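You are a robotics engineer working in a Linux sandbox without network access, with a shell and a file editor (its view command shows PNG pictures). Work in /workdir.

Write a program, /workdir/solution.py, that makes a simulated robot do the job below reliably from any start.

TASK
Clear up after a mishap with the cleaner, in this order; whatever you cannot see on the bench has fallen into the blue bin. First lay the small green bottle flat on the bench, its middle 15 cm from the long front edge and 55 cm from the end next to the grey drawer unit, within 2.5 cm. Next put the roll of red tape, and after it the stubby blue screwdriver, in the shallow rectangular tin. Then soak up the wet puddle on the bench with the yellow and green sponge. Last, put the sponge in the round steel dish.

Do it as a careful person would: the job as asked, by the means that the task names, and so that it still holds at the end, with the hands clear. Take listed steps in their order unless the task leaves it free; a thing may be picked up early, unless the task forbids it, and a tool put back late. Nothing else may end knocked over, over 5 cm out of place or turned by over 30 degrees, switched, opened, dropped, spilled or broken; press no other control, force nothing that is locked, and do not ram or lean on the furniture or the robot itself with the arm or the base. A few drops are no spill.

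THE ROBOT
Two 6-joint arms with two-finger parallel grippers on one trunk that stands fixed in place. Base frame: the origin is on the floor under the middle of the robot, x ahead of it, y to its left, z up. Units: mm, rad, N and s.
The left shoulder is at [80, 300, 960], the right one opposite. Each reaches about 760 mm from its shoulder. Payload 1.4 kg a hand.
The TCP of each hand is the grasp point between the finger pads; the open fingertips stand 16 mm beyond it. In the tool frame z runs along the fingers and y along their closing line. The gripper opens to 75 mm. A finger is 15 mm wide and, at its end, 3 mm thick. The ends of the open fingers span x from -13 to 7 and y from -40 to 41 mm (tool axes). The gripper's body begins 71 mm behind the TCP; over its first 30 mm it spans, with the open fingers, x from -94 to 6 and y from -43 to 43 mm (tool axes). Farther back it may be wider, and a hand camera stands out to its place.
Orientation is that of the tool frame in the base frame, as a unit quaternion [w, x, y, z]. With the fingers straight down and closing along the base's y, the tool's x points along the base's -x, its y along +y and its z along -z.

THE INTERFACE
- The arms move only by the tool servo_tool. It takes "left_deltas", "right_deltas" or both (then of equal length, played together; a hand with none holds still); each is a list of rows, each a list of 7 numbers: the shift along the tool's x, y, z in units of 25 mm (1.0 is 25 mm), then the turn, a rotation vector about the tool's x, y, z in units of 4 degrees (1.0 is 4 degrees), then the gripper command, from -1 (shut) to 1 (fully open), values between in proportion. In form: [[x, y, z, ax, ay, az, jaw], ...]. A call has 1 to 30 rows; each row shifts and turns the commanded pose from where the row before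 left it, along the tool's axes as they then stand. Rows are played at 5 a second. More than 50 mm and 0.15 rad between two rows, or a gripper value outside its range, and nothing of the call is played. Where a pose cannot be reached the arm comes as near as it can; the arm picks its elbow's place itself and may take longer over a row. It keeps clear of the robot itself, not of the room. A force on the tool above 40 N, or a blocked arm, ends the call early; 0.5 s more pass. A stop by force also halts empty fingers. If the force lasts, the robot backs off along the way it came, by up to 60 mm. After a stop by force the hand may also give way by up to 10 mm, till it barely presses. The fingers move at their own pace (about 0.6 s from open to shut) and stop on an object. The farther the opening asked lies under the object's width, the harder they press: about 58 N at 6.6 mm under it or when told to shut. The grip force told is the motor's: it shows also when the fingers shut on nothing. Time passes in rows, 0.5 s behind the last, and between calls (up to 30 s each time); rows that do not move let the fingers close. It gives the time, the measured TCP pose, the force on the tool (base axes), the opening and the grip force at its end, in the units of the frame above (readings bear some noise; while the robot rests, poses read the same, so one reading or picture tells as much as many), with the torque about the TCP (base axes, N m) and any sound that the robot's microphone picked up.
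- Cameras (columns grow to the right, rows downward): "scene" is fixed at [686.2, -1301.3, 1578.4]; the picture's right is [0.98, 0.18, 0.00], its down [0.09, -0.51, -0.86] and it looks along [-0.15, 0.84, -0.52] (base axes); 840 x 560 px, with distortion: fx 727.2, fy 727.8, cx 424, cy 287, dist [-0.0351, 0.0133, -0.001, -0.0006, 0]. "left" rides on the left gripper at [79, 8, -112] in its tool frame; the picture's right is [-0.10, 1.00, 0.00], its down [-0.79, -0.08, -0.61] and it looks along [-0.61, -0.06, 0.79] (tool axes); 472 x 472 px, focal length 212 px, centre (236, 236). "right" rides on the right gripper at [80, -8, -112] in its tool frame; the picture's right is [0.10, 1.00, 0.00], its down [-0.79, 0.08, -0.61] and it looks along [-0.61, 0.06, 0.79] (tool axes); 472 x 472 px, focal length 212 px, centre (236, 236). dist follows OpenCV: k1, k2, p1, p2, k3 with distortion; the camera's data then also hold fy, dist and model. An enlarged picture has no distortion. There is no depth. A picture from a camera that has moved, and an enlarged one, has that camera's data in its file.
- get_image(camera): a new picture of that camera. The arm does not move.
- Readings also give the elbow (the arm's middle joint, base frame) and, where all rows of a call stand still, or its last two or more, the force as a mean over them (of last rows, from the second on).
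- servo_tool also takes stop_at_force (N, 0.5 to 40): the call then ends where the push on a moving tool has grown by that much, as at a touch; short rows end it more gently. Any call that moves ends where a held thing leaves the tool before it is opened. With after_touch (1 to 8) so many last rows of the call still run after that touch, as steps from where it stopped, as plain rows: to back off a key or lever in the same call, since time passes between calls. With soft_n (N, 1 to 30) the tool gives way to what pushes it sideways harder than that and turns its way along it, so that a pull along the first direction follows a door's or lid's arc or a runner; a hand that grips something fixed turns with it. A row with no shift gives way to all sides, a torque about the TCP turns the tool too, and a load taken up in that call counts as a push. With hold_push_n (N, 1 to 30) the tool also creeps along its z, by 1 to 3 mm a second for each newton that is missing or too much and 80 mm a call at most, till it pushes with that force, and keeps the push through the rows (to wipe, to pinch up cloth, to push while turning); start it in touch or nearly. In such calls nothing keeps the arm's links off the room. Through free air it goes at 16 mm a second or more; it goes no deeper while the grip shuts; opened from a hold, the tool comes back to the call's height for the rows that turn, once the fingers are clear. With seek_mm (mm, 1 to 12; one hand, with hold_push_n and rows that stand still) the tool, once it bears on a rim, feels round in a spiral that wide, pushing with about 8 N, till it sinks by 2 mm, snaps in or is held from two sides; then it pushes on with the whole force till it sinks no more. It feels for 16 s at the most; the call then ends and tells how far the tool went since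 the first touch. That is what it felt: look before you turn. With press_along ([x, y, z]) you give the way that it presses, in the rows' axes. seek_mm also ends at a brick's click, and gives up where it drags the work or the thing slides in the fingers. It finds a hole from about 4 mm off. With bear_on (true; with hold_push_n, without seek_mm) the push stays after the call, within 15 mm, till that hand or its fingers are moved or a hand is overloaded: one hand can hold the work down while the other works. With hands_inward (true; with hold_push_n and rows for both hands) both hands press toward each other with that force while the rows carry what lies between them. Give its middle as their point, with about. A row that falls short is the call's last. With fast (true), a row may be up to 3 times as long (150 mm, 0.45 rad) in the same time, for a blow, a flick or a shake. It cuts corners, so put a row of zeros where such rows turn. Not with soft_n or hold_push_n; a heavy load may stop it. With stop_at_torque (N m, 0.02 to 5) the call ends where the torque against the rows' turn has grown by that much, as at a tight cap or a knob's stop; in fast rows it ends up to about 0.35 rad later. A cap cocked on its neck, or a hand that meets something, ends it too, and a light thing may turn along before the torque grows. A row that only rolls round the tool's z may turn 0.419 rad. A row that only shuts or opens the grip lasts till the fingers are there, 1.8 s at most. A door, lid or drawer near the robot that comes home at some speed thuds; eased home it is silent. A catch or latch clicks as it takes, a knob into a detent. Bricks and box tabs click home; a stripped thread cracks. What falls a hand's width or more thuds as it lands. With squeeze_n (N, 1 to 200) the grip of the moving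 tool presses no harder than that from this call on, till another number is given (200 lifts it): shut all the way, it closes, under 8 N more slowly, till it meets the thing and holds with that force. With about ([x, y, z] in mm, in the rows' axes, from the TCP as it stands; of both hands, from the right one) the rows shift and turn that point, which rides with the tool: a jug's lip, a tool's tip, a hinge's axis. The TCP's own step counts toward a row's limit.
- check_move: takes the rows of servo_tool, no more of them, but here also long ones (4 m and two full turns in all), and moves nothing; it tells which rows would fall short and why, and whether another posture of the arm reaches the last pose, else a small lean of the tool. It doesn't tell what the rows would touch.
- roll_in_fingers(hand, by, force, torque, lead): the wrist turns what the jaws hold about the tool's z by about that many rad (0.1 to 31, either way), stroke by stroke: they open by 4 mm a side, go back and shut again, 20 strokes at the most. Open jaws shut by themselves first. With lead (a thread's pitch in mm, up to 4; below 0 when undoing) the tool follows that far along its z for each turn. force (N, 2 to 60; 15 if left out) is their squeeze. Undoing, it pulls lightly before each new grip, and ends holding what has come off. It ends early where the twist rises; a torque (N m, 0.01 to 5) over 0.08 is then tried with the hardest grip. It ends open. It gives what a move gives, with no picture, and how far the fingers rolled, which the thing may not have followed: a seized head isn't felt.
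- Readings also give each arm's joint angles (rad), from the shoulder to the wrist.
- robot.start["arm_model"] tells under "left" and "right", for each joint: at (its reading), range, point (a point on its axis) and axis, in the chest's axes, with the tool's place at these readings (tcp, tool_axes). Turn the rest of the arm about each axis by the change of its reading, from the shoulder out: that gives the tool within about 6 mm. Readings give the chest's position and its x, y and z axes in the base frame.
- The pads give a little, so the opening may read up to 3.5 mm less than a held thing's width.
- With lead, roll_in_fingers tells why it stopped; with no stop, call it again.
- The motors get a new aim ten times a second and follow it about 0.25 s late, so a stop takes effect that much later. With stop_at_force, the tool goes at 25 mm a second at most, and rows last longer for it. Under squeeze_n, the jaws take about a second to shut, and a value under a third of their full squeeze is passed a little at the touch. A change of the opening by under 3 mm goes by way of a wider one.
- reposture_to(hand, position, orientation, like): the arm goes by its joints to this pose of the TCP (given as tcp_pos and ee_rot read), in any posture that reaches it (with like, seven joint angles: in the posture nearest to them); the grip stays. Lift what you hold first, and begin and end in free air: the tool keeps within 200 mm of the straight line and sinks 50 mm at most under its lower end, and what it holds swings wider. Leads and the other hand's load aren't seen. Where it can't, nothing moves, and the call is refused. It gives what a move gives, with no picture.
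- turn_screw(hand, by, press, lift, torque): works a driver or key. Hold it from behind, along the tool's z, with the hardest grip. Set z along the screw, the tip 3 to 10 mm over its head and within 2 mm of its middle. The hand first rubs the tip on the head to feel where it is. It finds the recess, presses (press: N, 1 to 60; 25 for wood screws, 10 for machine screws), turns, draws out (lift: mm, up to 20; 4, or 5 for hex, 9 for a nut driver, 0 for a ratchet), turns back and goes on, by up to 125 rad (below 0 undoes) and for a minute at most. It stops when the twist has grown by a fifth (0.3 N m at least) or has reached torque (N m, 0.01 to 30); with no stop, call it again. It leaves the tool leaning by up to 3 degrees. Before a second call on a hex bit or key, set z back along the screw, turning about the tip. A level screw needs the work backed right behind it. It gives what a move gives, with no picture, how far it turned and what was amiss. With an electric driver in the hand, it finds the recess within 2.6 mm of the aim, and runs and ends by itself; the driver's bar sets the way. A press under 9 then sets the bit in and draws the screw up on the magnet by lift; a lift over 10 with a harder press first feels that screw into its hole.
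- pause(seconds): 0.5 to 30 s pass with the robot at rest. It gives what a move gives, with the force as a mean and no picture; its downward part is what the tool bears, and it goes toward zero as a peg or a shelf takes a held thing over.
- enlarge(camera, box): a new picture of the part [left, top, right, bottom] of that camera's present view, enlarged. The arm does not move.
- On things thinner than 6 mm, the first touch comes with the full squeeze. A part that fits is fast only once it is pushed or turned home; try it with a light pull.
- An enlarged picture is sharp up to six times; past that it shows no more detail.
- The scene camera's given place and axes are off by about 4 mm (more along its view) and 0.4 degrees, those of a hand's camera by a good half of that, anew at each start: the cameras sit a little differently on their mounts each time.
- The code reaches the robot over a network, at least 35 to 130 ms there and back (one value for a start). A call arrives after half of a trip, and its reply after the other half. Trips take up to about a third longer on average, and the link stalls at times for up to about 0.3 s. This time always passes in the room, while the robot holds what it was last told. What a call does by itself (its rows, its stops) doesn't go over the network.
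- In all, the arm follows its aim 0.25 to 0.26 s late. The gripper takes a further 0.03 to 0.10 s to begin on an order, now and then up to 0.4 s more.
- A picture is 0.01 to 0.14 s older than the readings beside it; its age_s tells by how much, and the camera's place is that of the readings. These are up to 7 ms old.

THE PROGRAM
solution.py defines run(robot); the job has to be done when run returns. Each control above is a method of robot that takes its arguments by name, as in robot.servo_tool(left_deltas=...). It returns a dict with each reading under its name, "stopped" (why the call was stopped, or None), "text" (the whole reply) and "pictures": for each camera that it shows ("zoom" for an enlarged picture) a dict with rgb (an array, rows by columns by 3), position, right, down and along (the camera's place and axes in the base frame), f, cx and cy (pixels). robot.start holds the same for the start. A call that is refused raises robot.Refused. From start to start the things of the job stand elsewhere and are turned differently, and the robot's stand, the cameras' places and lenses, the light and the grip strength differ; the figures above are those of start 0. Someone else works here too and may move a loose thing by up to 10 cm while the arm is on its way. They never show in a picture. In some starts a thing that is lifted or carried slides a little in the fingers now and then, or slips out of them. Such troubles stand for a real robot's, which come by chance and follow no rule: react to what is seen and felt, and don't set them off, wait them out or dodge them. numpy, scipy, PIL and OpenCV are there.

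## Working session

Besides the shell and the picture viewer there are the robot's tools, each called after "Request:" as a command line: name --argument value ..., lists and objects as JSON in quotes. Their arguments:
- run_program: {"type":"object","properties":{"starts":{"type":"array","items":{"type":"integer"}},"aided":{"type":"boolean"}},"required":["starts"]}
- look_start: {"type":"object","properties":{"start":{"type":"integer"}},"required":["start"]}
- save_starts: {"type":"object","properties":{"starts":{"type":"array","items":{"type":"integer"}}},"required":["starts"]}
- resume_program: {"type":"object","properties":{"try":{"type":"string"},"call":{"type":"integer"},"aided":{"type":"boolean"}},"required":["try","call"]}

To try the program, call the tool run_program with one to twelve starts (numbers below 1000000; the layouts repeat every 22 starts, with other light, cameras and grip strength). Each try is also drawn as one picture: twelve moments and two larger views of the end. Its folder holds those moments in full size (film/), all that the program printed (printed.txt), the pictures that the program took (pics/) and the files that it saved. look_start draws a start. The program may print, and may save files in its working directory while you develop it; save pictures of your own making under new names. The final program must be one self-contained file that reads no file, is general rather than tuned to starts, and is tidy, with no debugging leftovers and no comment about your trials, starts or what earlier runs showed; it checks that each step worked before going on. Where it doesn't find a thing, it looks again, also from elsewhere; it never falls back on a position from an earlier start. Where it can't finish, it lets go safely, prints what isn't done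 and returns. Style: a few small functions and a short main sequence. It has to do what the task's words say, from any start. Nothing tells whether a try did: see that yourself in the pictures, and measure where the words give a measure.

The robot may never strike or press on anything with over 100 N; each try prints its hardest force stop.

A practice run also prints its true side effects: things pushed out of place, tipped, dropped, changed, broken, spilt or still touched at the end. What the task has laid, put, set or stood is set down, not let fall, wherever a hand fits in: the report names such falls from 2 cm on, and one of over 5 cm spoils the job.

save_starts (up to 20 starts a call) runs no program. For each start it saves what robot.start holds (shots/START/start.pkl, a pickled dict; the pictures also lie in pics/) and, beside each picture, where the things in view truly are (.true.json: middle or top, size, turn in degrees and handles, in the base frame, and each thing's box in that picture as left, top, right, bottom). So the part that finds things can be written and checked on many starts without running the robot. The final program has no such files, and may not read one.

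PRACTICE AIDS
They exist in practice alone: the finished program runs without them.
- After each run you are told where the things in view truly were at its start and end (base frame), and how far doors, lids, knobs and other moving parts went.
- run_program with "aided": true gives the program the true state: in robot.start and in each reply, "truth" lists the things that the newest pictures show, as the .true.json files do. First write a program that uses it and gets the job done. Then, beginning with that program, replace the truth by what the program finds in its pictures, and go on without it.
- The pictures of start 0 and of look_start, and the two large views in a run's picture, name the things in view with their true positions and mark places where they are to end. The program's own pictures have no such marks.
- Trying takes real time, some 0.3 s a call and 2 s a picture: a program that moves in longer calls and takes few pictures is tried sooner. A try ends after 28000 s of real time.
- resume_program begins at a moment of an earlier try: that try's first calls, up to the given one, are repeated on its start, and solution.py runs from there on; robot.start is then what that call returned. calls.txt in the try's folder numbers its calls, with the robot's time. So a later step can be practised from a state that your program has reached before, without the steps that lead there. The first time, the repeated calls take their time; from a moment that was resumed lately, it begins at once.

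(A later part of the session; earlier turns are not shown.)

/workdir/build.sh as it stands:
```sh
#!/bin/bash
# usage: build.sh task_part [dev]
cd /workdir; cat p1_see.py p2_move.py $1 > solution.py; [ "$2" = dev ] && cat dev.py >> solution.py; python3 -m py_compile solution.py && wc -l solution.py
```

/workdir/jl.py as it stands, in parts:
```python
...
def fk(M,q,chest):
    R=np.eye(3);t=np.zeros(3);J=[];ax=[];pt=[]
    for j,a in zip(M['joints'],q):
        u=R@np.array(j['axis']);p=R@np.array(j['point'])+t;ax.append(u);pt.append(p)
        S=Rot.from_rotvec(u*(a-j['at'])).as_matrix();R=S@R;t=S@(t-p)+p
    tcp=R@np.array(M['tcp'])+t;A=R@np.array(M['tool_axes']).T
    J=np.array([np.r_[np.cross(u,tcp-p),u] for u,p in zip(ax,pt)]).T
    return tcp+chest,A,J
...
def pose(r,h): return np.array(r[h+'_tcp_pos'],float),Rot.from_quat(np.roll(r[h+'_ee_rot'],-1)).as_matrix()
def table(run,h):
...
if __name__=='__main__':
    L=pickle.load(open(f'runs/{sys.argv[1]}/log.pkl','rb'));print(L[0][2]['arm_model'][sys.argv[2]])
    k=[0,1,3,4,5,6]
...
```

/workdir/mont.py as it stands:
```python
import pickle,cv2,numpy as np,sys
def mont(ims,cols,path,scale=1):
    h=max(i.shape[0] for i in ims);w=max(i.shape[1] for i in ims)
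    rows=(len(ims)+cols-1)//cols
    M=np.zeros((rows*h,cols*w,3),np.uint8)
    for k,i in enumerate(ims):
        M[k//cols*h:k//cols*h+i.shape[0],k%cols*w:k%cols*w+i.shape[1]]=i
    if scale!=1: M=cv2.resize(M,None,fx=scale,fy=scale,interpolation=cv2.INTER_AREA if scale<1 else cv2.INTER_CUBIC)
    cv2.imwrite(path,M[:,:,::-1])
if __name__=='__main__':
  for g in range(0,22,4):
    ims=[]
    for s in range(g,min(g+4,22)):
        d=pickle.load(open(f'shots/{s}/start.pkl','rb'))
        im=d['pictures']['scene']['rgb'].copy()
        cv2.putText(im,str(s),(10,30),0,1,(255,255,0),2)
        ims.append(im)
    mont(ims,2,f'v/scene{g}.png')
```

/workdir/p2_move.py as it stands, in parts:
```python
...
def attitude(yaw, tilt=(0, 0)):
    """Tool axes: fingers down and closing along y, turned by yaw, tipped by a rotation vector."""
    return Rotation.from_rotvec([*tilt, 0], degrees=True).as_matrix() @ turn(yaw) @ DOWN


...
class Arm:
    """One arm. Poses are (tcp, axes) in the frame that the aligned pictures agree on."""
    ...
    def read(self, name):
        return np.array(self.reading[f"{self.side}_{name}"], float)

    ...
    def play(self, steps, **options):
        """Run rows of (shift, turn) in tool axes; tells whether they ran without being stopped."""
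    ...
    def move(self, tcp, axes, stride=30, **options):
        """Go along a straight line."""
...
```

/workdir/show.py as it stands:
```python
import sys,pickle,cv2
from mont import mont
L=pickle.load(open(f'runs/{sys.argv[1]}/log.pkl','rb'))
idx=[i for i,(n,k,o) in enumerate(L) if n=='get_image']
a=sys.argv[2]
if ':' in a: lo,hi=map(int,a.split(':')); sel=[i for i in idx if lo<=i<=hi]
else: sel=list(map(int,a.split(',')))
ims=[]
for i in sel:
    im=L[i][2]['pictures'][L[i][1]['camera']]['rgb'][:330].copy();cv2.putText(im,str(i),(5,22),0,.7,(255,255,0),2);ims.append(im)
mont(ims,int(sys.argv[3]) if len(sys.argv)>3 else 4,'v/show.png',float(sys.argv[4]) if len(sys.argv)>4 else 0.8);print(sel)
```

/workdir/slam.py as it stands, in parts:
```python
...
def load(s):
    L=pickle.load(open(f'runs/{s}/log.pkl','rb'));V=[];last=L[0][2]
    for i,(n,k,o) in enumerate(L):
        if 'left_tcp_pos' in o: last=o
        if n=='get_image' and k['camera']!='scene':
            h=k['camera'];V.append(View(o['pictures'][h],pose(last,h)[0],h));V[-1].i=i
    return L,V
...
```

```bash
cd /workdir && export OMP_NUM_THREADS=1 OPENBLAS_NUM_THREADS=1 && python3 - <<'E'
s=open('jl.py').read()
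s=s.replace("""    for j,a in zip(M['joints'],q):
        u=R@np.array(j['axis']);p=R@np.array(j['point'])+t;ax.append(u);pt.append(p)
        S=Rot.from_rotvec(u*(a-j['at']))""","""    for axis,point,at,a in zip(M['axis'],M['point'],M['at'],q):
        u=R@np.array(axis);p=R@np.array(point)+t;ax.append(u);pt.append(p)
        S=Rot.from_rotvec(u*(a-at))""").replace(";print(L[0][2]['arm_model'][sys.argv[2]])","")
open('jl.py','w').write(s)
E
python3 jl.py 006_start1 right; python3 jl.py 006_start1 left
```

```text
1 cmd-meas [-0.26 -0.25 -0.42  0.37  0.25 -0.49] moved [ -3.7   1.3 -28.   24.1   0.2  -3.3] fkerr 0.05
3 cmd-meas [-0.38 -1.    0.64 -0.26 -0.02 -0.05] moved [-7.3 -4.6  6.4  0.7  0.3 71.9] fkerr 0.06
5 cmd-meas [ 0.53 -1.01  0.83 -0.38  0.22 -0.17] moved [  12.3   -0.8    1.    -0.7   -0.1 -136.2] fkerr 0.11
6 cmd-meas [ 0.17 -1.13  0.93 -0.23 -0.03 -0.74] moved [  0.7  -4.3   5.9  -0.7   0.1 -28.9] fkerr 0.07
8 cmd-meas [ 0.1   0.14  0.3  -0.01  0.05  0.34] moved [ -5.9   8.2 -13.1   0.7  -0.3  91.7] fkerr 0.11
9 cmd-meas [ 0.32 -0.33  1.48 -0.7   0.55  0.25] moved [33.8  2.4 -1.  -9.1 -0.6  5.3] fkerr 0.16
11 cmd-meas [-0.09  0.21  0.77 -0.43 -0.03  0.22] moved [-29.4  -1.6   2.4  -1.1   1.4  -0.2] fkerr 0.13
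13 cmd-meas [-0.01 -0.01  0.74 -0.47 -0.28  0.31] moved [-32.3   0.8  -0.3   0.2  -0.2   0. ] fkerr 0.12
22 cmd-meas [ 0.33  0.59  0.31 -0.86  0.53  0.12] moved [ 40.8  -2.   16.4 -17.7   3.2   9.9] fkerr 0.04
24 cmd-meas [ 0.39  0.56  0.3  -0.16 -0.11  0.33] moved [ 11.5   6.3  -4.3   7.8  -1.7 101.7] fkerr 0.12
25 cmd-meas [ 0.44 -0.54  0.76 -0.49 -0.13  0.55] moved [ 0.3 -0.   1.4  0.1 -0.6  0.2] fkerr 0.05
26 cmd-meas [ 0.29 -1.06  1.17 -0.89 -0.08  0.25] moved [ 0.2 -0.8  0.2  0.1 -0.1  0.5] fkerr 0.12
28 cmd-meas [ 0.14  0.53  0.95 -0.79 -0.43 -0.27] moved [ -0.    2.7   7.5 -12.2  -0.9   0.1] fkerr 0.11
29 cmd-meas [ 0.08  0.6   0.81 -0.35 -0.24 -0.48] moved [-0.1  0.6  1.6 -1.1 -0.5 -0.3] fkerr 0.1
31 cmd-meas [-0.    0.66  0.88 -0.6  -0.1  -0.36] moved [-0.   1.4  1.1 -1.8  0.  -0.4] fkerr 0.13
33 cmd-meas [ 0.05  0.66  1.11 -0.78  0.14  0.13] moved [-0.2  1.   0.7 -1.8 -0.1 -0.4] fkerr 0.09
35 cmd-meas [ 0.11  0.88  1.53 -0.63  0.3   0.1 ] moved [-0.1  0.6  0.9 -2.2  0.3  0.6] fkerr 0.07
36 cmd-meas [0.19 0.9  1.78 0.1  0.55 0.16] moved [ 0.   0.1  0.4 -0.7 -0.1 -0.1] fkerr 0.06
37 cmd-meas [0.27 0.91 1.95 0.92 0.79 0.23] moved [ 0.  -0.   0.1 -0.1  0.   0. ] fkerr 0.06
38 cmd-meas [0.18 0.83 1.09 1.09 0.49 0.23] moved [0.2 0.1 1.  0.6 0.5 0.1] fkerr 0.13
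39 cmd-meas [ 0.11  0.67  0.34  0.97  0.22 -0.02] moved [-0.  -0.1 -0.   0.4 -0.   0.2] fkerr 0.04
40 cmd-meas [ 0.2   0.43  0.31 -0.21  0.02 -0.1 ] moved [-0.2  0.1 -0.7  1.1 -0.1 -0.2] fkerr 0.07
42 cmd-meas [ 0.22  0.46  1.   -1.45 -0.02 -0.16] moved [ 0.2  0.9 -0.3 -1.6 -0.   0.1] fkerr 0.07
43 cmd-meas [ 0.26  0.37  1.27 -1.9   0.19 -0.2 ] moved [-0.   0.1  0.5 -0.9 -0.2  0. ] fkerr 0.14
45 cmd-meas [ 0.3   1.07  0.75 -1.29  0.49  0.05] moved [ 0.1  0.1  1.1 -2.2 -0.2 -0.3] fkerr 0.12
46 cmd-meas [ 0.28  1.34  0.77 -1.08  0.54  0.25] moved [ 0.1  0.3 -0.4  0.3  0.3  0.1] fkerr 0.1
48 cmd-meas [ 0.25  1.42  0.95 -0.33  0.45  0.24] moved [ 0.1  1.2  0.3 -2.   0.3  0.2] fkerr 0.22
49 cmd-meas [0.13 0.97 1.53 0.13 0.17 0.17] moved [ 0.1  0.4 -0.1  0.1  0.2  0.1] fkerr 0.1
50 cmd-meas [ 0.21  0.93  1.47  0.92 -0.04  0.2 ] moved [-0.2 -0.5  0.7 -0.3 -0.1 -0.1] fkerr 0.09
51 cmd-meas [ 0.15  0.88  1.42  1.7  -0.27  0.25] moved [ 0.1  0.  -0.   0.   0.  -0. ] fkerr 0.11
53 cmd-meas [ 0.21  0.82  1.04  0.82 -0.09  0.21] moved [-0.1  0.1  0.4  0.9 -0.2  0. ] fkerr 0.09
54 cmd-meas [ 0.48 -1.54  0.92 -0.85 -0.15  0.42] moved [  0.   -9.1 -12.5  25.2  -0.    0. ] fkerr 0.08
56 cmd-meas [-0.14 -1.15  0.4  -0.22  0.12 -0.35] moved [ -20.1    5.4  -10.8    2.6   -1.8 -167.4] fkerr 0.1
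57 cmd-meas [-10.46  -0.51  -0.51  -0.07  -1.59 -47.33] moved [-10.1  -4.9   7.9  -3.3  -0.6 -61.9] fkerr 0.17
58 cmd-meas [-16.22  16.11 -30.19  12.84  -2.22 -89.97] moved [ 0.   0.1 -0.1  0.1 -0.   0. ] fkerr 0.07
59 cmd-meas [ -15.85   60.31  -74.52   51.77   -2.73 -126.5 ] moved [0. 0. 0. 0. 0. 0.] fkerr 0.07
60 cmd-meas [ -11.44   57.04  -68.7    46.67   -2.92 -158.67] moved [ 0.  -0.   0.   0.  -0.  -0.3] fkerr 0.09
61 cmd-meas [ -5.08  53.89 -68.72  45.8   -2.8  171.09] moved [ 0. -0.  0. -0.  0.  0.] fkerr 0.08
62 cmd-meas [  1.63  64.55 -68.7   58.19  -2.37 141.19] moved [-0.  0. -0.  0. -0. -0.] fkerr 0.09
64 cmd-meas [  8.13  67.62 -68.7   55.7   -3.54 110.99] moved [ 0.1  0.  -0.  -0.   0.   0.1] fkerr 0.06
65 cmd-meas [ 11.97  34.08 -35.86   6.65  -3.19  78.25] moved [ 0.1 -0.2  0.5 -0.8  0.1 -0. ] fkerr 0.08
66 cmd-meas [ 10.74  23.96   6.27 -22.54  -1.24  40.71] moved [ 0.   0.   0.  -0.   0.1 -0.1] fkerr 0.11
67 cmd-meas [  2.16  30.9   20.16 -42.56   2.72  -3.97] moved [ 0. -0. -0.  0.  0.  0.] fkerr 0.12
68 cmd-meas [-10.11  48.18   8.27 -50.43   6.09 -52.43] moved [ 0.1  0.1 -0.1 -0.   0.2  0.1] fkerr 0.2
69 cmd-meas [-17.51  78.61 -42.34 -33.77   6.13 -95.95] moved [ 0.2 -0.1  0.2 -0.3  0.5 -0. ] fkerr 0.07
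71 cmd-meas [-17.51  78.41 -44.1  -30.89   6.17 -95.97] moved [ 0.   0.2  1.8 -2.9 -0.   0. ] fkerr 0.07
15 cmd-meas [-0.14  0.9  -0.98  0.38 -0.4   0.29] moved [-32.1   0.4 -26.   13.7   0.7  -0.1] fkerr 0.1
17 cmd-meas [ 0.04  0.48 -0.47  0.18 -0.07 -0.26] moved [31.4  1.4 -2.1  0.8 -0.9  0.6] fkerr 0.12
19 cmd-meas [ 0.27  0.51  0.1  -0.11  0.25 -0.22] moved [30.1 -0.9  1.  -0.3  0.1 -0.4] fkerr 0.16
21 cmd-meas [ 0.15  0.73 -0.98  0.34 -0.36  0.5 ] moved [-50.2  -5.3  12.   -7.1  -1.3   1.8] fkerr 0.12
80 cmd-meas [ 5.75 -1.04  2.08 -1.1   1.65  1.56] moved [ 37.3  41.5 -62.6   3.1  -1.5  20.1] fkerr 2.08
81 cmd-meas [  5.32  22.61 -22.28  14.59   2.27   0.14] moved [  6.9  -1.2  15.5 -22.4   2.6   2.1] fkerr 0.64
82 cmd-meas [  5.29   3.19 -22.99  -3.41   2.5    0.12] moved [ 0.4 -1.3  8.1 -5.4 -0.   0.1] fkerr 0.18
83 cmd-meas [  5.3   22.99 -30.56   7.32   2.44  -0.06] moved [-0.  -3.1  0.7  0.1  0.3  0.1] fkerr 0.11
84 cmd-meas [  5.15   4.32 -22.42  -6.82   2.21  -0.12] moved [ 0.2  0.1 -0.4  0.4  0.2 -0. ] fkerr 0.5
85 cmd-meas [  5.11   9.21 -22.84  -1.02   2.19  -0.13] moved [-0.1 -0.2  0.4 -0.4 -0.2 -0. ] fkerr 0.16
87 cmd-meas [  4.74  22.72 -22.63  22.74   1.5   -0.34] moved [ 0.  12.1 -9.   0.2 -0.7  0.1] fkerr 0.29
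88 cmd-meas [  4.63  22.75 -22.63  22.73   1.4   -0.23] moved [-0.3 -0.5  5.4 -2.  -0.6 -0.5] fkerr 0.29
89 cmd-meas [  4.55  -0.2  -22.5   -4.61   1.29  -0.3 ] moved [-0.1 -2.5  2.6 -0.3 -0.1 -0. ] fkerr 0.42
90 cmd-meas [  4.8   -0.19 -22.63  -4.87   1.84  -0.02] moved [-0.3 -0.6  0.2 -0.5 -0.6 -0.4] fkerr 0.29
91 cmd-meas [  4.81  -0.09 -13.39  -3.92   1.92  -0.12] moved [ 0.2 -0.1 -1.3 -0.3  0.5  0.3] fkerr 0.25
92 cmd-meas [  4.92  22.84 -23.32  20.36   2.05  -0.05] moved [-0.   0.1  0.2  0.3 -0.  -0. ] fkerr 0.18
94 cmd-meas [  4.8   22.71 -22.51  22.68   0.98  -0.13] moved [ 0.2  5.1 -1.9 -2.2  1.4  0. ] fkerr 0.41
95 cmd-meas [  4.98  22.97 -23.03  22.99   0.12   0.1 ] moved [-0.3  0.1  2.4 -2.1 -0.2 -0.3] fkerr 0.11
96 cmd-meas [  5.05  23.08 -23.28  23.25  -0.27   0.18] moved [ 0.   0.1 -0.3  0.5 -0.5  0.1] fkerr 0.36
97 cmd-meas [  5.18  22.72 -22.63  22.75  -0.53   0.38] moved [-0.1 -1.1  2.4 -1.7 -0.1 -0.1] fkerr 0.29
98 cmd-meas [  5.26  22.76 -22.65  22.83  -0.48   0.44] moved [ 0.  -0.2  0.2  0.2 -0.3  0.1] fkerr 0.27
99 cmd-meas [  5.19  23.01 -23.17  23.11   0.93   0.57] moved [ 0.2 -0.4  0.1  2.  -1.4 -0.1] fkerr 0.26
101 cmd-meas [  4.8   22.86 -22.65  22.78   1.75  -0.27] moved [ 0.4  0.3 -0.2  0.8 -0.8  0.8] fkerr 0.27
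103 cmd-meas [  4.81  22.89 -22.73  22.82   1.82  -0.04] moved [-0.  -0.   0.1 -0.  -0.1 -0.2] fkerr 0.19
105 cmd-meas [  4.9   13.38 -22.9   -2.89   2.19  -0.27] moved [ -0.4 -13.8   4.6   2.3   2.1  -0.4] fkerr 0.09
107 cmd-meas [  5.56  11.9   -3.05 -20.27   2.36   0.42] moved [ -0.9 -41.3  62.5 -17.5  -0.1  -0.5] fkerr 0.07
108 cmd-meas [  5.57  11.23  -3.69 -19.36   1.89   0.33] moved [-0.7 -0.1 -0.3  1.4 -0.2 -0.4] fkerr 0.2
109 cmd-meas [  5.74  10.76  -2.69 -19.2    2.     0.35] moved [-0.3 -0.  -2.   1.  -0.5 -0.3] fkerr 0.11
110 cmd-meas [  5.73  11.02  -2.64 -19.34   2.12   0.57] moved [ 0.2  0.1 -0.1  0.5  0.1 -0.2] fkerr 0.07
112 cmd-meas [  5.47  17.01 -13.87 -13.52   2.28   0.45] moved [  0.7  11.5   9.5 -20.6   0.6   0.4] fkerr 0.1
113 cmd-meas [  5.24  17.32 -14.4  -13.24   2.12   0.25] moved [-0.   0.3  1.9 -1.7  0.2  0.2] fkerr 0.08
114 cmd-meas [  5.22  17.07 -14.18 -13.19   1.94   0.14] moved [-0.3 -0.   0.1  0.  -0.  -0.2] fkerr 0.06
116 cmd-meas [  5.14  13.51 -15.02  -8.61   1.99   0.16] moved [ 0.1  3.6  0.8 -4.6 -0.1 -0. ] fkerr 0.13
```

```bash
cd /workdir && export OMP_NUM_THREADS=1 OPENBLAS_NUM_THREADS=1 && python3 - <<'E'
from jl import *
L=pickle.load(open('runs/006_start1/log.pkl','rb'))
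for i in list(range(19,36))+[54]:
    n,k,o=L[i]
    if n=='servo_tool': print(i,o['clock'],o['left_tcp_pos'],o['left_ft_force'],o['left_wrist_torque'],'|',o['right_tcp_pos'],o['right_ft_force'])
k=[0,1,3,4,5,6]
for run in('006_start1','005_start19'):
  S=pickle.load(open(f'runs/{run}/log.pkl','rb'))[0][2];M=S['arm_model']['right']
  for i,qm,qc,dq,o,_,e in table(run,'right'):
    if i>55: break
    J=fk(M,qm,np.zeros(3))[2];tau=-(J.T@np.r_[np.array(o['right_ft_force'])/1000,o['right_wrist_torque']])
    print(i,'lag',np.degrees(qc-qm)[k],'tau',tau[k],'moved',np.degrees(dq)[k].round(1))
E
```

```text
19 35.7 [406.6, 101.1, 992.9] [-4.3, 2.7, -3.2] [-0.08, 0.01, -0.02] | [398.0, -513.4, 989.0] [-4.0, 2.3, -1.6]
21 40.0 [420.5, 427.8, 974.4] [-7.4, -3.1, -2.6] [0.02, -0.03, -0.05] | [398.1, -513.5, 989.0] [-3.6, 2.5, -2.4]
22 42.6 [420.5, 428.0, 974.6] [-3.9, -1.4, -2.2] [0.0, 0.02, -0.01] | [463.6, -241.1, 930.7] [-6.3, -1.5, -1.3]
24 48.0 [420.7, 428.1, 974.7] [-4.0, -1.7, -1.7] [0.04, -0.01, 0.02] | [469.3, -111.0, 911.6] [-2.2, -1.3, 0.0]
25 48.8 [420.8, 428.1, 974.7] [-4.2, -1.8, -1.4] [0.03, 0.0, -0.03] | [461.0, -109.7, 905.0] [3.6, 1.7, 0.7]
26 49.6 [420.8, 428.1, 974.7] [-4.2, -1.6, -2.3] [0.04, 0.0, -0.01] | [460.0, -108.4, 909.8] [8.7, 2.8, 1.1]
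28 52.8 [420.9, 428.2, 974.7] [-3.2, -1.7, -1.9] [0.05, 0.04, 0.01] | [467.3, -103.2, 861.0] [-0.2, -1.3, 1.6]
29 53.8 [420.9, 428.2, 974.8] [-4.4, -1.8, -1.1] [0.05, -0.01, -0.02] | [461.6, -104.1, 849.9] [-2.2, -0.7, 1.3]
31 55.5 [421.0, 428.2, 974.8] [-3.7, -0.8, -2.1] [-0.01, -0.01, -0.03] | [459.8, -105.2, 835.3] [0.3, 0.2, 1.8]
33 57.2 [421.0, 428.3, 974.8] [-3.8, -1.0, -0.6] [-0.02, 0.0, -0.01] | [461.3, -106.2, 825.5] [0.1, 0.4, 1.3]
35 58.8 [420.9, 428.1, 974.7] [-3.2, -1.7, -1.0] [0.04, 0.03, -0.01] | [464.7, -106.6, 818.2] [1.7, 0.8, 2.6]
54 77.0 [421.3, 428.3, 974.8] [-3.5, -1.6, -0.4] [0.04, 0.01, -0.07] | [442.5, -112.8, 897.6] [-0.4, -0.4, -3.5]
1 lag [-0.26 -0.25 -0.42  0.37  0.25 -0.49] tau [-0.44 -0.11  0.32  0.49  0.27 -0.14] moved [ -3.7   1.3 -28.   24.1   0.2  -3.3]
3 lag [-0.38 -1.    0.64 -0.26 -0.02 -0.05] tau [ 0.07  0.08  0.96  0.95  0.07 -0.09] moved [-7.3 -4.6  6.4  0.7  0.3 71.9]
5 lag [ 0.53 -1.01  0.83 -0.38  0.22 -0.17] tau [-0.39  0.39  2.28  1.99 -0.07  0.3 ] moved [  12.3   -0.8    1.    -0.7   -0.1 -136.2]
6 lag [ 0.17 -1.13  0.93 -0.23 -0.03 -0.74] tau [ 0.25  0.3   1.59  1.36 -0.26  0.2 ] moved [  0.7  -4.3   5.9  -0.7   0.1 -28.9]
8 lag [ 0.1   0.14  0.3  -0.01  0.05  0.34] tau [-0.34 -0.94 -2.27 -1.7   0.07 -0.  ] moved [ -5.9   8.2 -13.1   0.7  -0.3  91.7]
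9 lag [ 0.32 -0.33  1.48 -0.7   0.55  0.25] tau [ 0.07 -1.09 -2.82 -2.29 -0.01  0.07] moved [33.8  2.4 -1.  -9.1 -0.6  5.3]
11 lag [-0.09  0.21  0.77 -0.43 -0.03  0.22] tau [ 0.09 -0.44 -1.58 -1.43 -0.02  0.12] moved [-29.4  -1.6   2.4  -1.1   1.4  -0.2]
13 lag [-0.01 -0.01  0.74 -0.47 -0.28  0.31] tau [-0.43 -1.12 -2.78 -2.21  0.13 -0.03] moved [-32.3   0.8  -0.3   0.2  -0.2   0. ]
22 lag [ 0.33  0.59  0.31 -0.86  0.53  0.12] tau [ 0.16 -0.75 -2.13 -1.65 -0.04  0.14] moved [ 40.8  -2.   16.4 -17.7   3.2   9.9]
24 lag [ 0.39  0.56  0.3  -0.16 -0.11  0.33] tau [ 0.05 -0.06 -0.62 -0.54 -0.14  0.17] moved [ 11.5   6.3  -4.3   7.8  -1.7 101.7]
25 lag [ 0.44 -0.54  0.76 -0.49 -0.13  0.55] tau [-0.03  0.5   1.29  0.96 -0.01 -0.12] moved [ 0.3 -0.   1.4  0.1 -0.6  0.2]
26 lag [ 0.29 -1.06  1.17 -0.89 -0.08  0.25] tau [ 0.46  0.85  2.74  2.15 -0.09 -0.29] moved [ 0.2 -0.8  0.2  0.1 -0.1  0.5]
28 lag [ 0.14  0.53  0.95 -0.79 -0.43 -0.27] tau [ 0.44  0.57  0.19 -0.14 -0.15  0.05] moved [ -0.    2.7   7.5 -12.2  -0.9   0.1]
29 lag [ 0.08  0.6   0.81 -0.35 -0.24 -0.48] tau [-0.08  0.28 -0.41 -0.52  0.01  0.03] moved [-0.1  0.6  1.6 -1.1 -0.5 -0.3]
31 lag [-0.    0.66  0.88 -0.6  -0.1  -0.36] tau [-0.01  0.73  0.52  0.07  0.14 -0.03] moved [-0.   1.4  1.1 -1.8  0.  -0.4]
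33 lag [ 0.05  0.66  1.11 -0.78  0.14  0.13] tau [-0.13  0.55  0.39  0.07  0.13 -0.02] moved [-0.2  1.   0.7 -1.8 -0.1 -0.4]
35 lag [ 0.11  0.88  1.53 -0.63  0.3   0.1 ] tau [-0.02  1.23  1.2   0.4   0.15 -0.06] moved [-0.1  0.6  0.9 -2.2  0.3  0.6]
36 lag [0.19 0.9  1.78 0.1  0.55 0.16] tau [-0.11  1.52  1.62  0.56  0.11 -0.05] moved [ 0.   0.1  0.4 -0.7 -0.1 -0.1]
37 lag [0.27 0.91 1.95 0.92 0.79 0.23] tau [-0.28  2.48  3.01  1.27  0.26 -0.17] moved [ 0.  -0.   0.1 -0.1  0.   0. ]
38 lag [0.18 0.83 1.09 1.09 0.49 0.23] tau [-0.2   1.25  2.03  1.05  0.16 -0.13] moved [0.2 0.1 1.  0.6 0.5 0.1]
39 lag [ 0.11  0.67  0.34  0.97  0.22 -0.02] tau [-0.02 -0.57 -1.42 -0.97  0.01  0.24] moved [-0.  -0.1 -0.   0.4 -0.   0.2]
40 lag [ 0.2   0.43  0.31 -0.21  0.02 -0.1 ] tau [-0.29  0.11 -0.16 -0.16  0.1   0.01] moved [-0.2  0.1 -0.7  1.1 -0.1 -0.2]
42 lag [ 0.22  0.46  1.   -1.45 -0.02 -0.16] tau [ 0.01  0.4  -0.67 -0.75  0.05  0.13] moved [ 0.2  0.9 -0.3 -1.6 -0.   0.1]
43 lag [ 0.26  0.37  1.27 -1.9   0.19 -0.2 ] tau [ 0.19  0.8   0.52  0.04  0.02 -0.01] moved [-0.   0.1  0.5 -0.9 -0.2  0. ]
45 lag [ 0.3   1.07  0.75 -1.29  0.49  0.05] tau [-0.55  0.45 -1.19 -1.28  0.26  0.16] moved [ 0.1  0.1  1.1 -2.2 -0.2 -0.3]
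46 lag [ 0.28  1.34  0.77 -1.08  0.54  0.25] tau [-0.04  0.96 -0.38 -0.82  0.15  0.17] moved [ 0.1  0.3 -0.4  0.3  0.3  0.1]
48 lag [ 0.25  1.42  0.95 -0.33  0.45  0.24] tau [ 0.09  1.35  0.59 -0.2   0.07  0.14] moved [ 0.1  1.2  0.3 -2.   0.3  0.2]
49 lag [0.13 0.97 1.53 0.13 0.17 0.17] tau [ 0.2   0.74 -0.79 -1.2  -0.2   0.36] moved [ 0.1  0.4 -0.1  0.1  0.2  0.1]
50 lag [ 0.21  0.93  1.47  0.92 -0.04  0.2 ] tau [-0.23  0.66 -0.4  -0.68  0.06  0.25] moved [-0.2 -0.5  0.7 -0.3 -0.1 -0.1]
51 lag [ 0.15  0.88  1.42  1.7  -0.27  0.25] tau [ 0.32  2.14  2.87  1.2  -0.1  -0.1 ] moved [ 0.1  0.  -0.   0.   0.  -0. ]
53 lag [ 0.21  0.82  1.04  0.82 -0.09  0.21] tau [ 0.39  1.26  1.18  0.44 -0.14 -0.03] moved [-0.1  0.1  0.4  0.9 -0.2  0. ]
54 lag [ 0.48 -1.54  0.92 -0.85 -0.15  0.42] tau [ 0.02 -1.36 -0.99 -0.1  -0.15  0.08] moved [  0.   -9.1 -12.5  25.2  -0.    0. ]
1 lag [ 0.28  0.45 -0.22  0.03  0.54 -0.06] tau [-0.   -1.36 -3.13 -2.4   0.08  0.01] moved [ 30.    0.8 -26.8  13.8  -1.    0.3]
3 lag [ 0.01  0.58 -0.36  0.02  0.01  0.07] tau [-0.83 -0.74 -1.68 -1.3   0.35 -0.15] moved [-29.3   0.2  -0.4   0.2   1.2  -0.1]
5 lag [-0.05  0.51 -0.19 -0.03 -0.36 -0.06] tau [-0.18 -1.3  -2.94 -2.26  0.05 -0.  ] moved [-32.1   0.2   0.2  -0.1  -0.1   0.3]
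14 lag [ 0.17  1.07 -0.93 -0.09  0.17  0.53] tau [ 0.37 -0.09 -0.39 -0.37 -0.18  0.17] moved [ 40.4   1.6  11.4 -10.3   0.4   8.6]
16 lag [-0.16 -0.82  0.51  0.02  0.45  0.37] tau [ 0.27  0.19  0.95  0.82 -0.04 -0.07] moved [-4.3 -0.6  7.9  3.2  1.  72.1]
17 lag [-0.15 -0.93  0.68 -0.05  0.18 -0.04] tau [-0.07  0.16  1.19  1.08  0.17 -0.19] moved [-0.3 -1.6  1.   0.3  0.6  0.3]
19 lag [-0.16  0.84  0.29 -0.52  0.27 -0.82] tau [-0.3   0.69  0.01 -0.43  0.25  0.01] moved [ -0.7   4.1  10.6 -15.2   0.1  -0.5]
20 lag [ 0.19  0.34 -0.33 -0.79  0.15 -0.41] tau [-0.07 -0.87 -1.95 -1.29 -0.01  0.19] moved [ 0.2  2.6 -0.3  0.   0.2 -0.6]
21 lag [ 0.26 -0.05  0.1  -0.6   0.1   0.07] tau [-0.24 -0.9  -1.49 -0.83  0.03  0.17] moved [ 0.4 -0.  -1.1 -0.4 -0.1  0. ]
22 lag [ 0.27 -0.5   0.58 -0.43  0.07  0.11] tau [ 0.03  0.19  0.23  0.12 -0.02  0.05] moved [ 0.   0.  -0.1  0.1 -0.   0.4]
23 lag [ 0.28 -0.64  0.32 -0.06  0.1   0.21] tau [ 0.74  0.2   2.12  1.83 -0.28 -0.26] moved [ 0.  -0.3  0.7 -0.2 -0.1 -0.1]
24 lag [ 0.25 -0.78  0.13  0.16  0.05  0.27] tau [ 0.44  0.03  0.86  0.77 -0.2  -0.11] moved [ 0.   0.  -0.1  0.1  0.1  0. ]
26 lag [ 0.24 -0.76 -0.14  0.09 -0.33  0.05] tau [ 0.09 -0.58 -0.03  0.32 -0.09 -0.03] moved [ 0.1 -0.1  0.1  0.2  0.   0.1]
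27 lag [ 0.19 -0.77 -0.37 -0.06 -0.47 -0.11] tau [ 0.17 -0.73 -0.74 -0.2  -0.17 -0.01] moved [ 0.   0.  -0.   0.1 -0.2 -0.1]
28 lag [ 0.23 -0.72 -0.3  -0.21 -0.2  -0.1 ] tau [-0.03 -0.7  -0.7  -0.25 -0.12  0.01] moved [-0.1 -0.1 -0.3 -0.  -0.4 -0.2]
29 lag [ 0.1   1.9   1.16 -2.52  0.   -0.23] tau [-0.26  2.9   1.73 -0.15  0.07 -0.12] moved [-0.1  1.6  1.9 -5.3  0.1 -0.1]
30 lag [-0.09  4.64  2.03 -4.35  0.05 -0.32] tau [-0.13  6.12  3.51 -0.6  -0.22 -0.12] moved [ 0.1  0.1  0.3 -0.4  0.2  0.1]
31 lag [-0.62  6.85  3.16 -6.46 -0.65 -0.61] tau [-0.99  8.54  3.97 -1.52 -0.26 -0.03] moved [ 0.4  0.6 -0.4  0.3  0.8  0.2]
32 lag [-1.1   8.46  3.86 -8.5  -1.36 -0.88] tau [-1.15 10.94  5.41 -1.75 -0.32 -0.09] moved [-0.   0.7  0.3 -0.   0.   0. ]
33 lag [ -1.7   10.76   4.95 -13.4   -2.31  -1.24] tau [-0.18  1.04  0.05 -0.63 -0.07 -0.01] moved [ 0.2 -0.7 -0.4  2.8  0.2  0.1]
```

```bash
cd /workdir && cat > x3.py <<'E'

def jac(arm):
    M=arm.robot.start['arm_model'][arm.side];R=np.eye(3);t=np.zeros(3);ax=[];pt=[]
    for axis,point,at,a in zip(M['axis'],M['point'],M['at'],arm.read('joint angles')):
        u=R@np.array(axis);p=R@np.array(point)+t;ax.append(u);pt.append(p)
        S=Rotation.from_rotvec(u*(a-at)).as_matrix();R=S@R;t=S@(t-p)+p
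    tcp=R@np.array(M['tcp'])+t;A=R@np.array(M['tool_axes']).T
    return np.array([np.r_[np.radians(np.cross(u,tcp-p))@A,u@A] for u,p in zip(ax,pt)]).T
def run(robot):
    np.set_printoptions(precision=2)
    k=[0,1,3,4,5,6]
    for side in('right','left'):
        arm=Arm(robot,side)
        for r in (350,470):
            p=arm.shoulder+[r,0,-50];arm.move(p,attitude(0,(0,-12)))
            for sg in ([1,1,0,1,-1,1,1],[1,1,0,-1,1,1,1]):
              out=[]
              for n,s in((4,1),(4,-1),(4,1),(1,-1),(1,1),(4,-1)):
                d=np.array(sg)*s*2.5;q=np.degrees(arm.read('joint angles'))
                arm.play([jac(arm)@d/n]*n)
                out.append(((d-(np.degrees(arm.read('joint angles'))-q))*np.sign(d))[k]/2)
              print(side,r,sg,'slow',np.mean(out[1:3],0),'fast',np.mean(out[3:5],0))
E
./build.sh x3.py dev
```

```text
438 solution.py
```

Request:
run_program --starts '[2,3,8]' --aided true

```text
start 2: the program ran to its end; ended at 62 s after 52 calls; force stops 0; side effects: none; picture: runs/007_start2/film.png
truly, at the start (base frame, mm): cleaner bottle middle [484.0, -179.0, 786.0], turned -166.0 degrees; insulating tape middle [541.0, -118.0, 773.0], turned -90.0 degrees; cleaner tin middle [528.0, -404.0, 776.0], turned -110.0 degrees; stubby screwdriver middle [460.0, -90.0, 780.0], turned -90.0 degrees; sponge middle [630.0, 97.0, 776.0]; screw dish middle [451.0, 340.0, 781.0], turned 15.0 degrees; bottle cap middle [471.0, -129.0, 786.0], turned -166.0 degrees; core offcut middle [575.0, -211.0, 767.0], turned 8.0 degrees; steel bin middle [520.0, -130.0, 802.0], turned -90.0 degrees; core offcut middle [514.0, -40.0, 767.0], turned 109.0 degrees; copper coil middle [702.0, -310.0, 778.0], turned -125.0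 degrees; choke core middle [706.0, -297.0, 778.0], turned -125.0 degrees; dust brush middle [700.0, 280.0, 768.0], turned -86.0 degrees; core offcut middle [574.0, -46.0, 767.0], turned -71.0 degrees; copper coil middle [716.0, -289.0, 778.0], turned -125.0 degrees; copper coil middle [715.0, -379.0, 778.0], turned -70.0 degrees
truly, at the end (base frame, mm): cleaner bottle middle [484.0, -179.0, 786.0], turned -166.0 degrees; wide bench top top [600.0, -70.0, 760.0], turned -90.0 degrees; insulating tape middle [541.0, -118.0, 773.0], turned -90.0 degrees; cleaner tin middle [528.0, -404.0, 776.0], turned -110.0 degrees; stubby screwdriver middle [460.0, -90.0, 780.0], turned -90.0 degrees; sponge middle [630.0, 97.0, 776.0]; screw dish middle [451.0, 340.0, 781.0], turned 15.0 degrees; core offcut middle [575.0, -211.0, 767.0], turned 8.0 degrees; steel bin middle [520.0, -130.0, 802.0], turned -90.0 degrees; copper coil middle [702.0, -310.0, 778.0], turned -125.0 degrees; choke core middle [706.0, -297.0, 778.0], turned -125.0 degrees; dust brush middle [700.0, 280.0, 768.0], turned -86.0 degrees; bottle cap middle [471.0, -129.0, 786.0], turned -166.0 degrees; copper coil middle [716.0, -289.0, 778.0], turned -125.0 degrees; copper coil middle [715.0, -379.0, 778.0], turned -70.0 degrees; steel yoke middle [731.0, -315.0, 778.0], turned -125.0 degrees
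right 350 [1, 1, 0, 1, -1, 1, 1] slow [0.23 0.66 0.43 0.36 0.3  0.36] fast [0.28 0.73 0.3  0.   0.26 0.28]
right 350 [1, 1, 0, -1, 1, 1, 1] slow [0.19 0.79 0.49 0.39 0.22 0.28] fast [0.25 0.85 0.49 0.45 0.2  0.28]
right 470 [1, 1, 0, 1, -1, 1, 1] slow [0.29 0.83 0.33 0.15 0.55 0.43] fast [ 0.26  0.88  0.19 -0.01  0.1   0.38]
right 470 [1, 1, 0, -1, 1, 1, 1] slow [ 0.28  0.75 -0.07  0.19  0.4   0.61] fast [0.38 0.98 0.35 0.38 0.4  0.4 ]
left 350 [1, 1, 0, 1, -1, 1, 1] slow [ 0.23  0.89  0.06 -0.1   0.36  0.39] fast [0.28 0.69 0.49 0.28 0.33 0.35]
left 350 [1, 1, 0, -1, 1, 1, 1] slow [0.22 0.76 0.53 0.3  0.36 0.46] fast [0.16 0.86 0.46 0.33 0.15 0.28]
left 470 [1, 1, 0, 1, -1, 1, 1] slow [0.22 0.95 0.23 0.19 0.33 0.33] fast [ 0.38  0.86  0.08 -0.01  0.33  0.33]
left 470 [1, 1, 0, -1, 1, 1, 1] slow [0.28 0.79 0.   0.08 0.4  0.42] fast [ 0.28  0.72 -0.2   0.02  0.29  0.26]

start 3: the program ran to its end; ended at 62 s after 52 calls; force stops 0; side effects: none; picture: runs/007_start3/film.png
truly, at the start (base frame, mm): cleaner bottle middle [484.0, -229.0, 786.0], turned -166.0 degrees; insulating tape middle [541.0, -168.0, 773.0], turned -90.0 degrees; cleaner tin middle [551.0, -479.0, 776.0], turned -127.0 degrees; stubby screwdriver middle [460.0, -140.0, 780.0], turned -90.0 degrees; sponge middle [650.0, 59.0, 776.0]; screw dish middle [488.0, 329.0, 781.0], turned 11.0 degrees; bottle cap middle [471.0, -179.0, 786.0], turned -166.0 degrees; steel bin middle [520.0, -180.0, 802.0], turned -90.0 degrees; core offcut middle [575.0, -261.0, 767.0], turned 8.0 degrees; core offcut middle [514.0, -90.0, 767.0], turned 109.0 degrees; choke core middle [706.0, -347.0, 778.0], turned -125.0 degrees; copper coil middle [702.0, -360.0, 778.0], turned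 -125.0 degrees; copper coil middle [716.0, -339.0, 778.0], turned -125.0 degrees; dust brush middle [700.0, 230.0, 768.0], turned -86.0 degrees; steel yoke middle [731.0, -365.0, 778.0], turned -125.0 degrees; copper coil middle [715.0, -429.0, 778.0], turned -70.0 degrees
truly, at the end (base frame, mm): cleaner bottle middle [484.0, -229.0, 786.0], turned -166.0 degrees; wide bench top top [600.0, -120.0, 760.0], turned -90.0 degrees; insulating tape middle [541.0, -168.0, 773.0], turned -90.0 degrees; cleaner tin middle [551.0, -479.0, 776.0], turned -127.0 degrees; stubby screwdriver middle [460.0, -140.0, 780.0], turned -90.0 degrees; sponge middle [650.0, 59.0, 776.0]; screw dish middle [488.0, 329.0, 781.0], turned 11.0 degrees; core offcut middle [575.0, -261.0, 767.0], turned 8.0 degrees; steel bin middle [520.0, -180.0, 802.0], turned -90.0 degrees; bottle cap middle [471.0, -179.0, 786.0], turned -166.0 degrees; choke core middle [706.0, -347.0, 778.0], turned -125.0 degrees; copper coil middle [702.0, -360.0, 778.0], turned -125.0 degrees; copper coil middle [716.0, -339.0, 778.0], turned -125.0 degrees; dust brush middle [700.0, 230.0, 768.0], turned -86.0 degrees; steel yoke middle [731.0, -365.0, 778.0], turned -125.0 degrees; core offcut middle [574.0, -96.0, 767.0], turned -71.0 degrees
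right 350 [1, 1, 0, 1, -1, 1, 1] slow [0.16 0.69 0.3  0.18 0.3  0.13] fast [ 0.26  0.89  0.19 -0.04  0.32  0.28]
right 350 [1, 1, 0, -1, 1, 1, 1] slow [0.25 0.65 0.3  0.32 0.43 0.16] fast [0.28 0.69 0.33 0.25 0.39 0.22]
right 470 [1, 1, 0, 1, -1, 1, 1] slow [0.3  0.71 0.   0.09 0.51 0.39] fast [ 0.33  0.95 -0.17 -0.24  0.33  0.33]
right 470 [1, 1, 0, -1, 1, 1, 1] slow [0.22 0.92 0.33 0.4  0.42 0.19] fast [0.32 1.06 0.81 0.49 0.33 0.26]
left 350 [1, 1, 0, 1, -1, 1, 1] slow [0.32 0.61 0.38 0.28 0.56 0.33] fast [0.22 0.71 0.59 0.23 0.42 0.35]
left 350 [1, 1, 0, -1, 1, 1, 1] slow [0.3  0.76 0.56 0.39 0.51 0.36] fast [0.19 0.63 0.26 0.22 0.42 0.18]
left 470 [1, 1, 0, 1, -1, 1, 1] slow [ 0.26  1.01 -0.13 -0.17  0.48  0.33] fast [0.18 1.04 0.35 0.06 0.28 0.4 ]
left 470 [1, 1, 0, -1, 1, 1, 1] slow [0.15 0.86 0.52 0.16 0.32 0.25] fast [0.33 0.85 0.18 0.1  0.43 0.4 ]

start 8: the program ran to its end; ended at 64 s after 52 calls; force stops 0; side effects: none; picture: runs/007_start8/film.png
truly, at the start (base frame, mm): cleaner bottle middle [484.0, -229.0, 786.0], turned -166.0 degrees; insulating tape middle [541.0, -168.0, 773.0], turned -90.0 degrees; cleaner tin middle [439.0, -474.0, 776.0], turned 167.0 degrees; stubby screwdriver middle [460.0, -140.0, 780.0], turned -90.0 degrees; sponge middle [613.0, 32.0, 776.0]; screw dish middle [531.0, 366.0, 781.0], turned -162.0 degrees; bottle cap middle [471.0, -179.0, 786.0], turned -166.0 degrees; steel bin middle [520.0, -180.0, 802.0], turned -90.0 degrees; core offcut middle [575.0, -261.0, 767.0], turned 8.0 degrees; core offcut middle [514.0, -90.0, 767.0], turned 109.0 degrees; core offcut middle [574.0, -96.0, 767.0], turned -71.0 degrees; choke core middle [706.0, -347.0, 778.0], turned -125.0 degrees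; copper coil middle [702.0, -360.0, 778.0], turned -125.0 degrees; dust brush middle [700.0, 230.0, 768.0], turned -86.0 degrees; copper coil middle [716.0, -339.0, 778.0], turned -125.0 degrees; scrap scale tare button middle [704.0, 410.0, 779.0], slid to -0.0 (shut 0.0, open 2.0)
truly, at the end (base frame, mm): cleaner bottle middle [484.0, -229.0, 786.0], turned -166.0 degrees; wide bench top top [600.0, -120.0, 760.0], turned -90.0 degrees; insulating tape middle [541.0, -168.0, 773.0], turned -90.0 degrees; cleaner tin middle [439.0, -474.0, 776.0], turned 167.0 degrees; stubby screwdriver middle [460.0, -140.0, 780.0], turned -90.0 degrees; sponge middle [613.0, 32.0, 776.0]; screw dish middle [531.0, 366.0, 781.0], turned -162.0 degrees; core offcut middle [575.0, -261.0, 767.0], turned 8.0 degrees; steel bin middle [520.0, -180.0, 802.0], turned -90.0 degrees; bottle cap middle [471.0, -179.0, 786.0], turned -166.0 degrees; choke core middle [706.0, -347.0, 778.0], turned -125.0 degrees; copper coil middle [702.0, -360.0, 778.0], turned -125.0 degrees; copper coil middle [716.0, -339.0, 778.0], turned -125.0 degrees; dust brush middle [700.0, 230.0, 768.0], turned -86.0 degrees; scrap scale tare button middle [704.0, 410.0, 779.0], slid to -0.0 (shut 0.0, open 2.0); steel yoke middle [731.0, -365.0, 778.0], turned -125.0 degrees
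truly, parts that move: scrap scale tare button slides from 0 (shut) to 2 (open) mm: -0 at the start, -0 to -0 on the way, -0 at the end
right 350 [1, 1, 0, 1, -1, 1, 1] slow [0.28 0.43 0.35 0.19 0.3  0.16] fast [0.26 0.81 0.46 0.23 0.18 0.1 ]
right 350 [1, 1, 0, -1, 1, 1, 1] slow [0.28 0.62 0.39 0.2  0.45 0.25] fast [0.29 0.78 0.52 0.32 0.32 0.22]
right 470 [1, 1, 0, 1, -1, 1, 1] slow [0.23 0.78 0.3  0.26 0.35 0.38] fast [0.26 0.76 0.33 0.09 0.2  0.26]
right 470 [1, 1, 0, -1, 1, 1, 1] slow [0.22 0.75 0.12 0.12 0.35 0.23] fast [0.33 1.16 0.93 0.66 0.28 0.13]
left 350 [1, 1, 0, 1, -1, 1, 1] slow [0.23 0.78 0.25 0.15 0.42 0.36] fast [0.16 1.04 0.29 0.1  0.32 0.19]
left 350 [1, 1, 0, -1, 1, 1, 1] slow [0.16 0.76 0.51 0.49 0.42 0.22] fast [0.25 0.69 0.46 0.2  0.36 0.19]
left 470 [1, 1, 0, 1, -1, 1, 1] slow [0.25 1.01 0.32 0.32 0.33 0.38] fast [0.18 0.91 0.28 0.1  0.36 0.28]
left 470 [1, 1, 0, -1, 1, 1, 1] slow [0.19 1.05 0.91 0.61 0.36 0.3 ] fast [ 0.28  0.83 -0.11 -0.08  0.33  0.25]
```

```bash
cd /workdir
python3 show.py 006_start1 86,93,100,102,104,106,111,115,118,120,125,127 4 0.9
```

```text
[86, 93, 100, 102, 104, 106, 111, 115, 118, 120, 125, 127]
```

View /workdir/v/show.png

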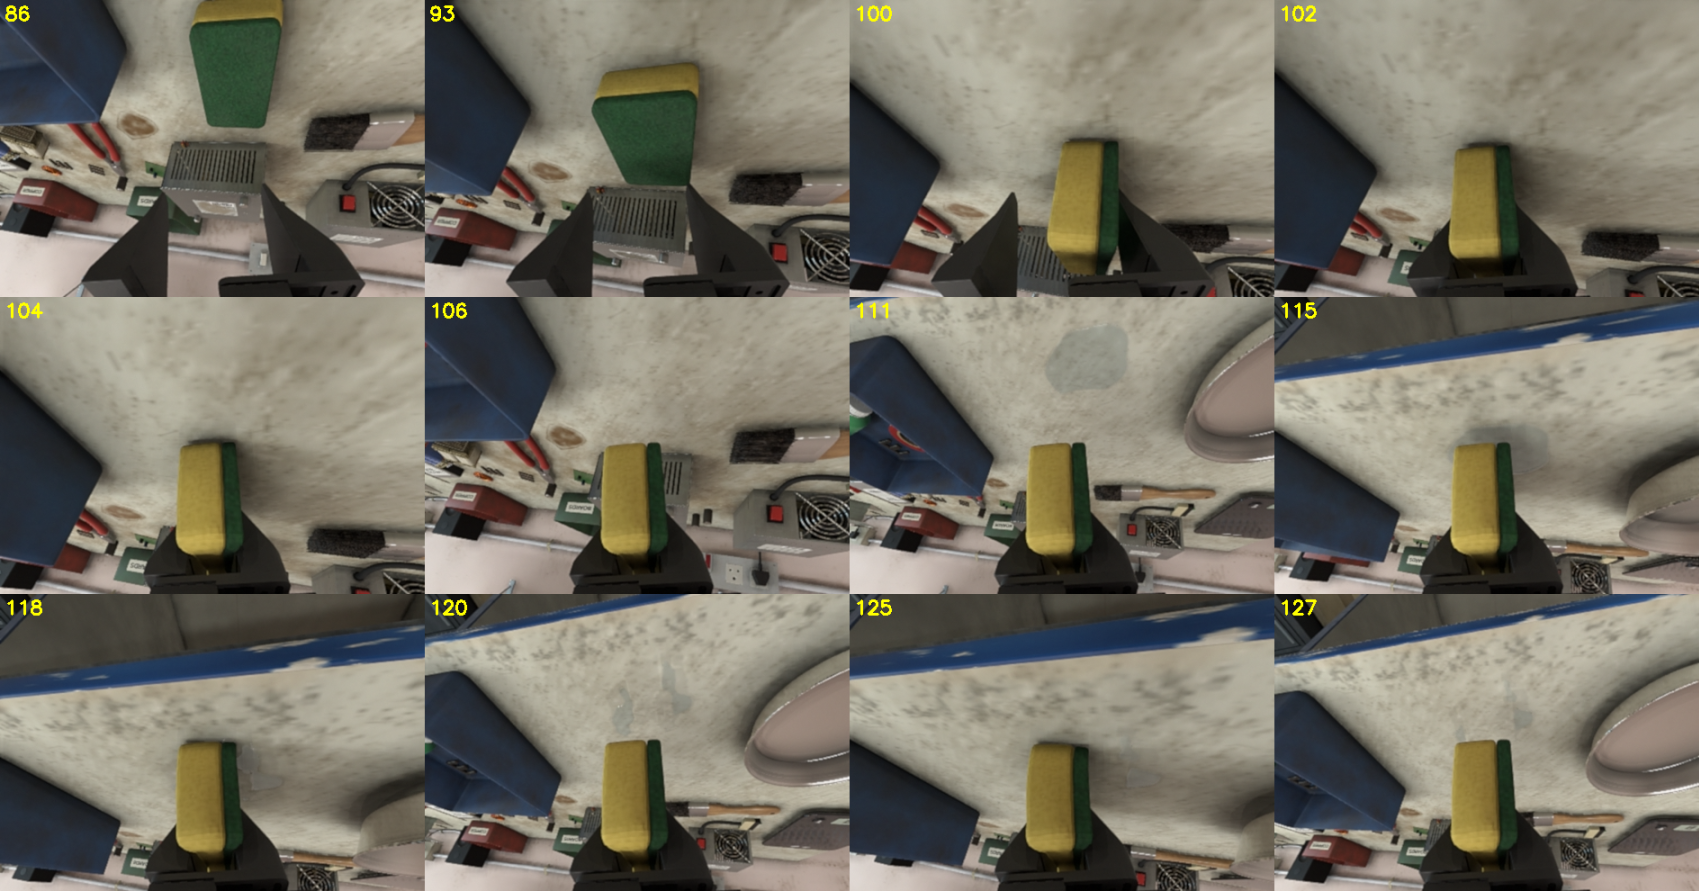

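```bash
cd /workdir && python3 - <<'E'
from jl import *
L=pickle.load(open('runs/006_start1/log.pkl','rb'))
prev=None
for i in range(79,117):
    n,k,o=L[i]
    if n=='servo_tool':
        p,A=pose(o,'left')
        if 'left_deltas' in k:
            r=np.array(k['left_deltas']);print(i,len(r),'cmd',(prev[1]@r.sum(0)[:3]*25).round(0),(prev[1]@r.sum(0)[3:6]*4).round(1),'got',(p-prev[0]).round(0),Rot.from_matrix(A@prev[1].T).as_rotvec(degrees=True).round(1),p,o['left_ft_force'],np.degrees(o['left_joint angles'])[[0,1,3,4,5,6]].round(1))
        prev=p,A
print(L[82][2]['text'][-600:])
print(L[99][2]['text'][-400:])
E
```

```text
Traceback (most recent call last):
  File "<stdin>", line 9, in <module>
TypeError: 'NoneType' object is not subscriptable
```

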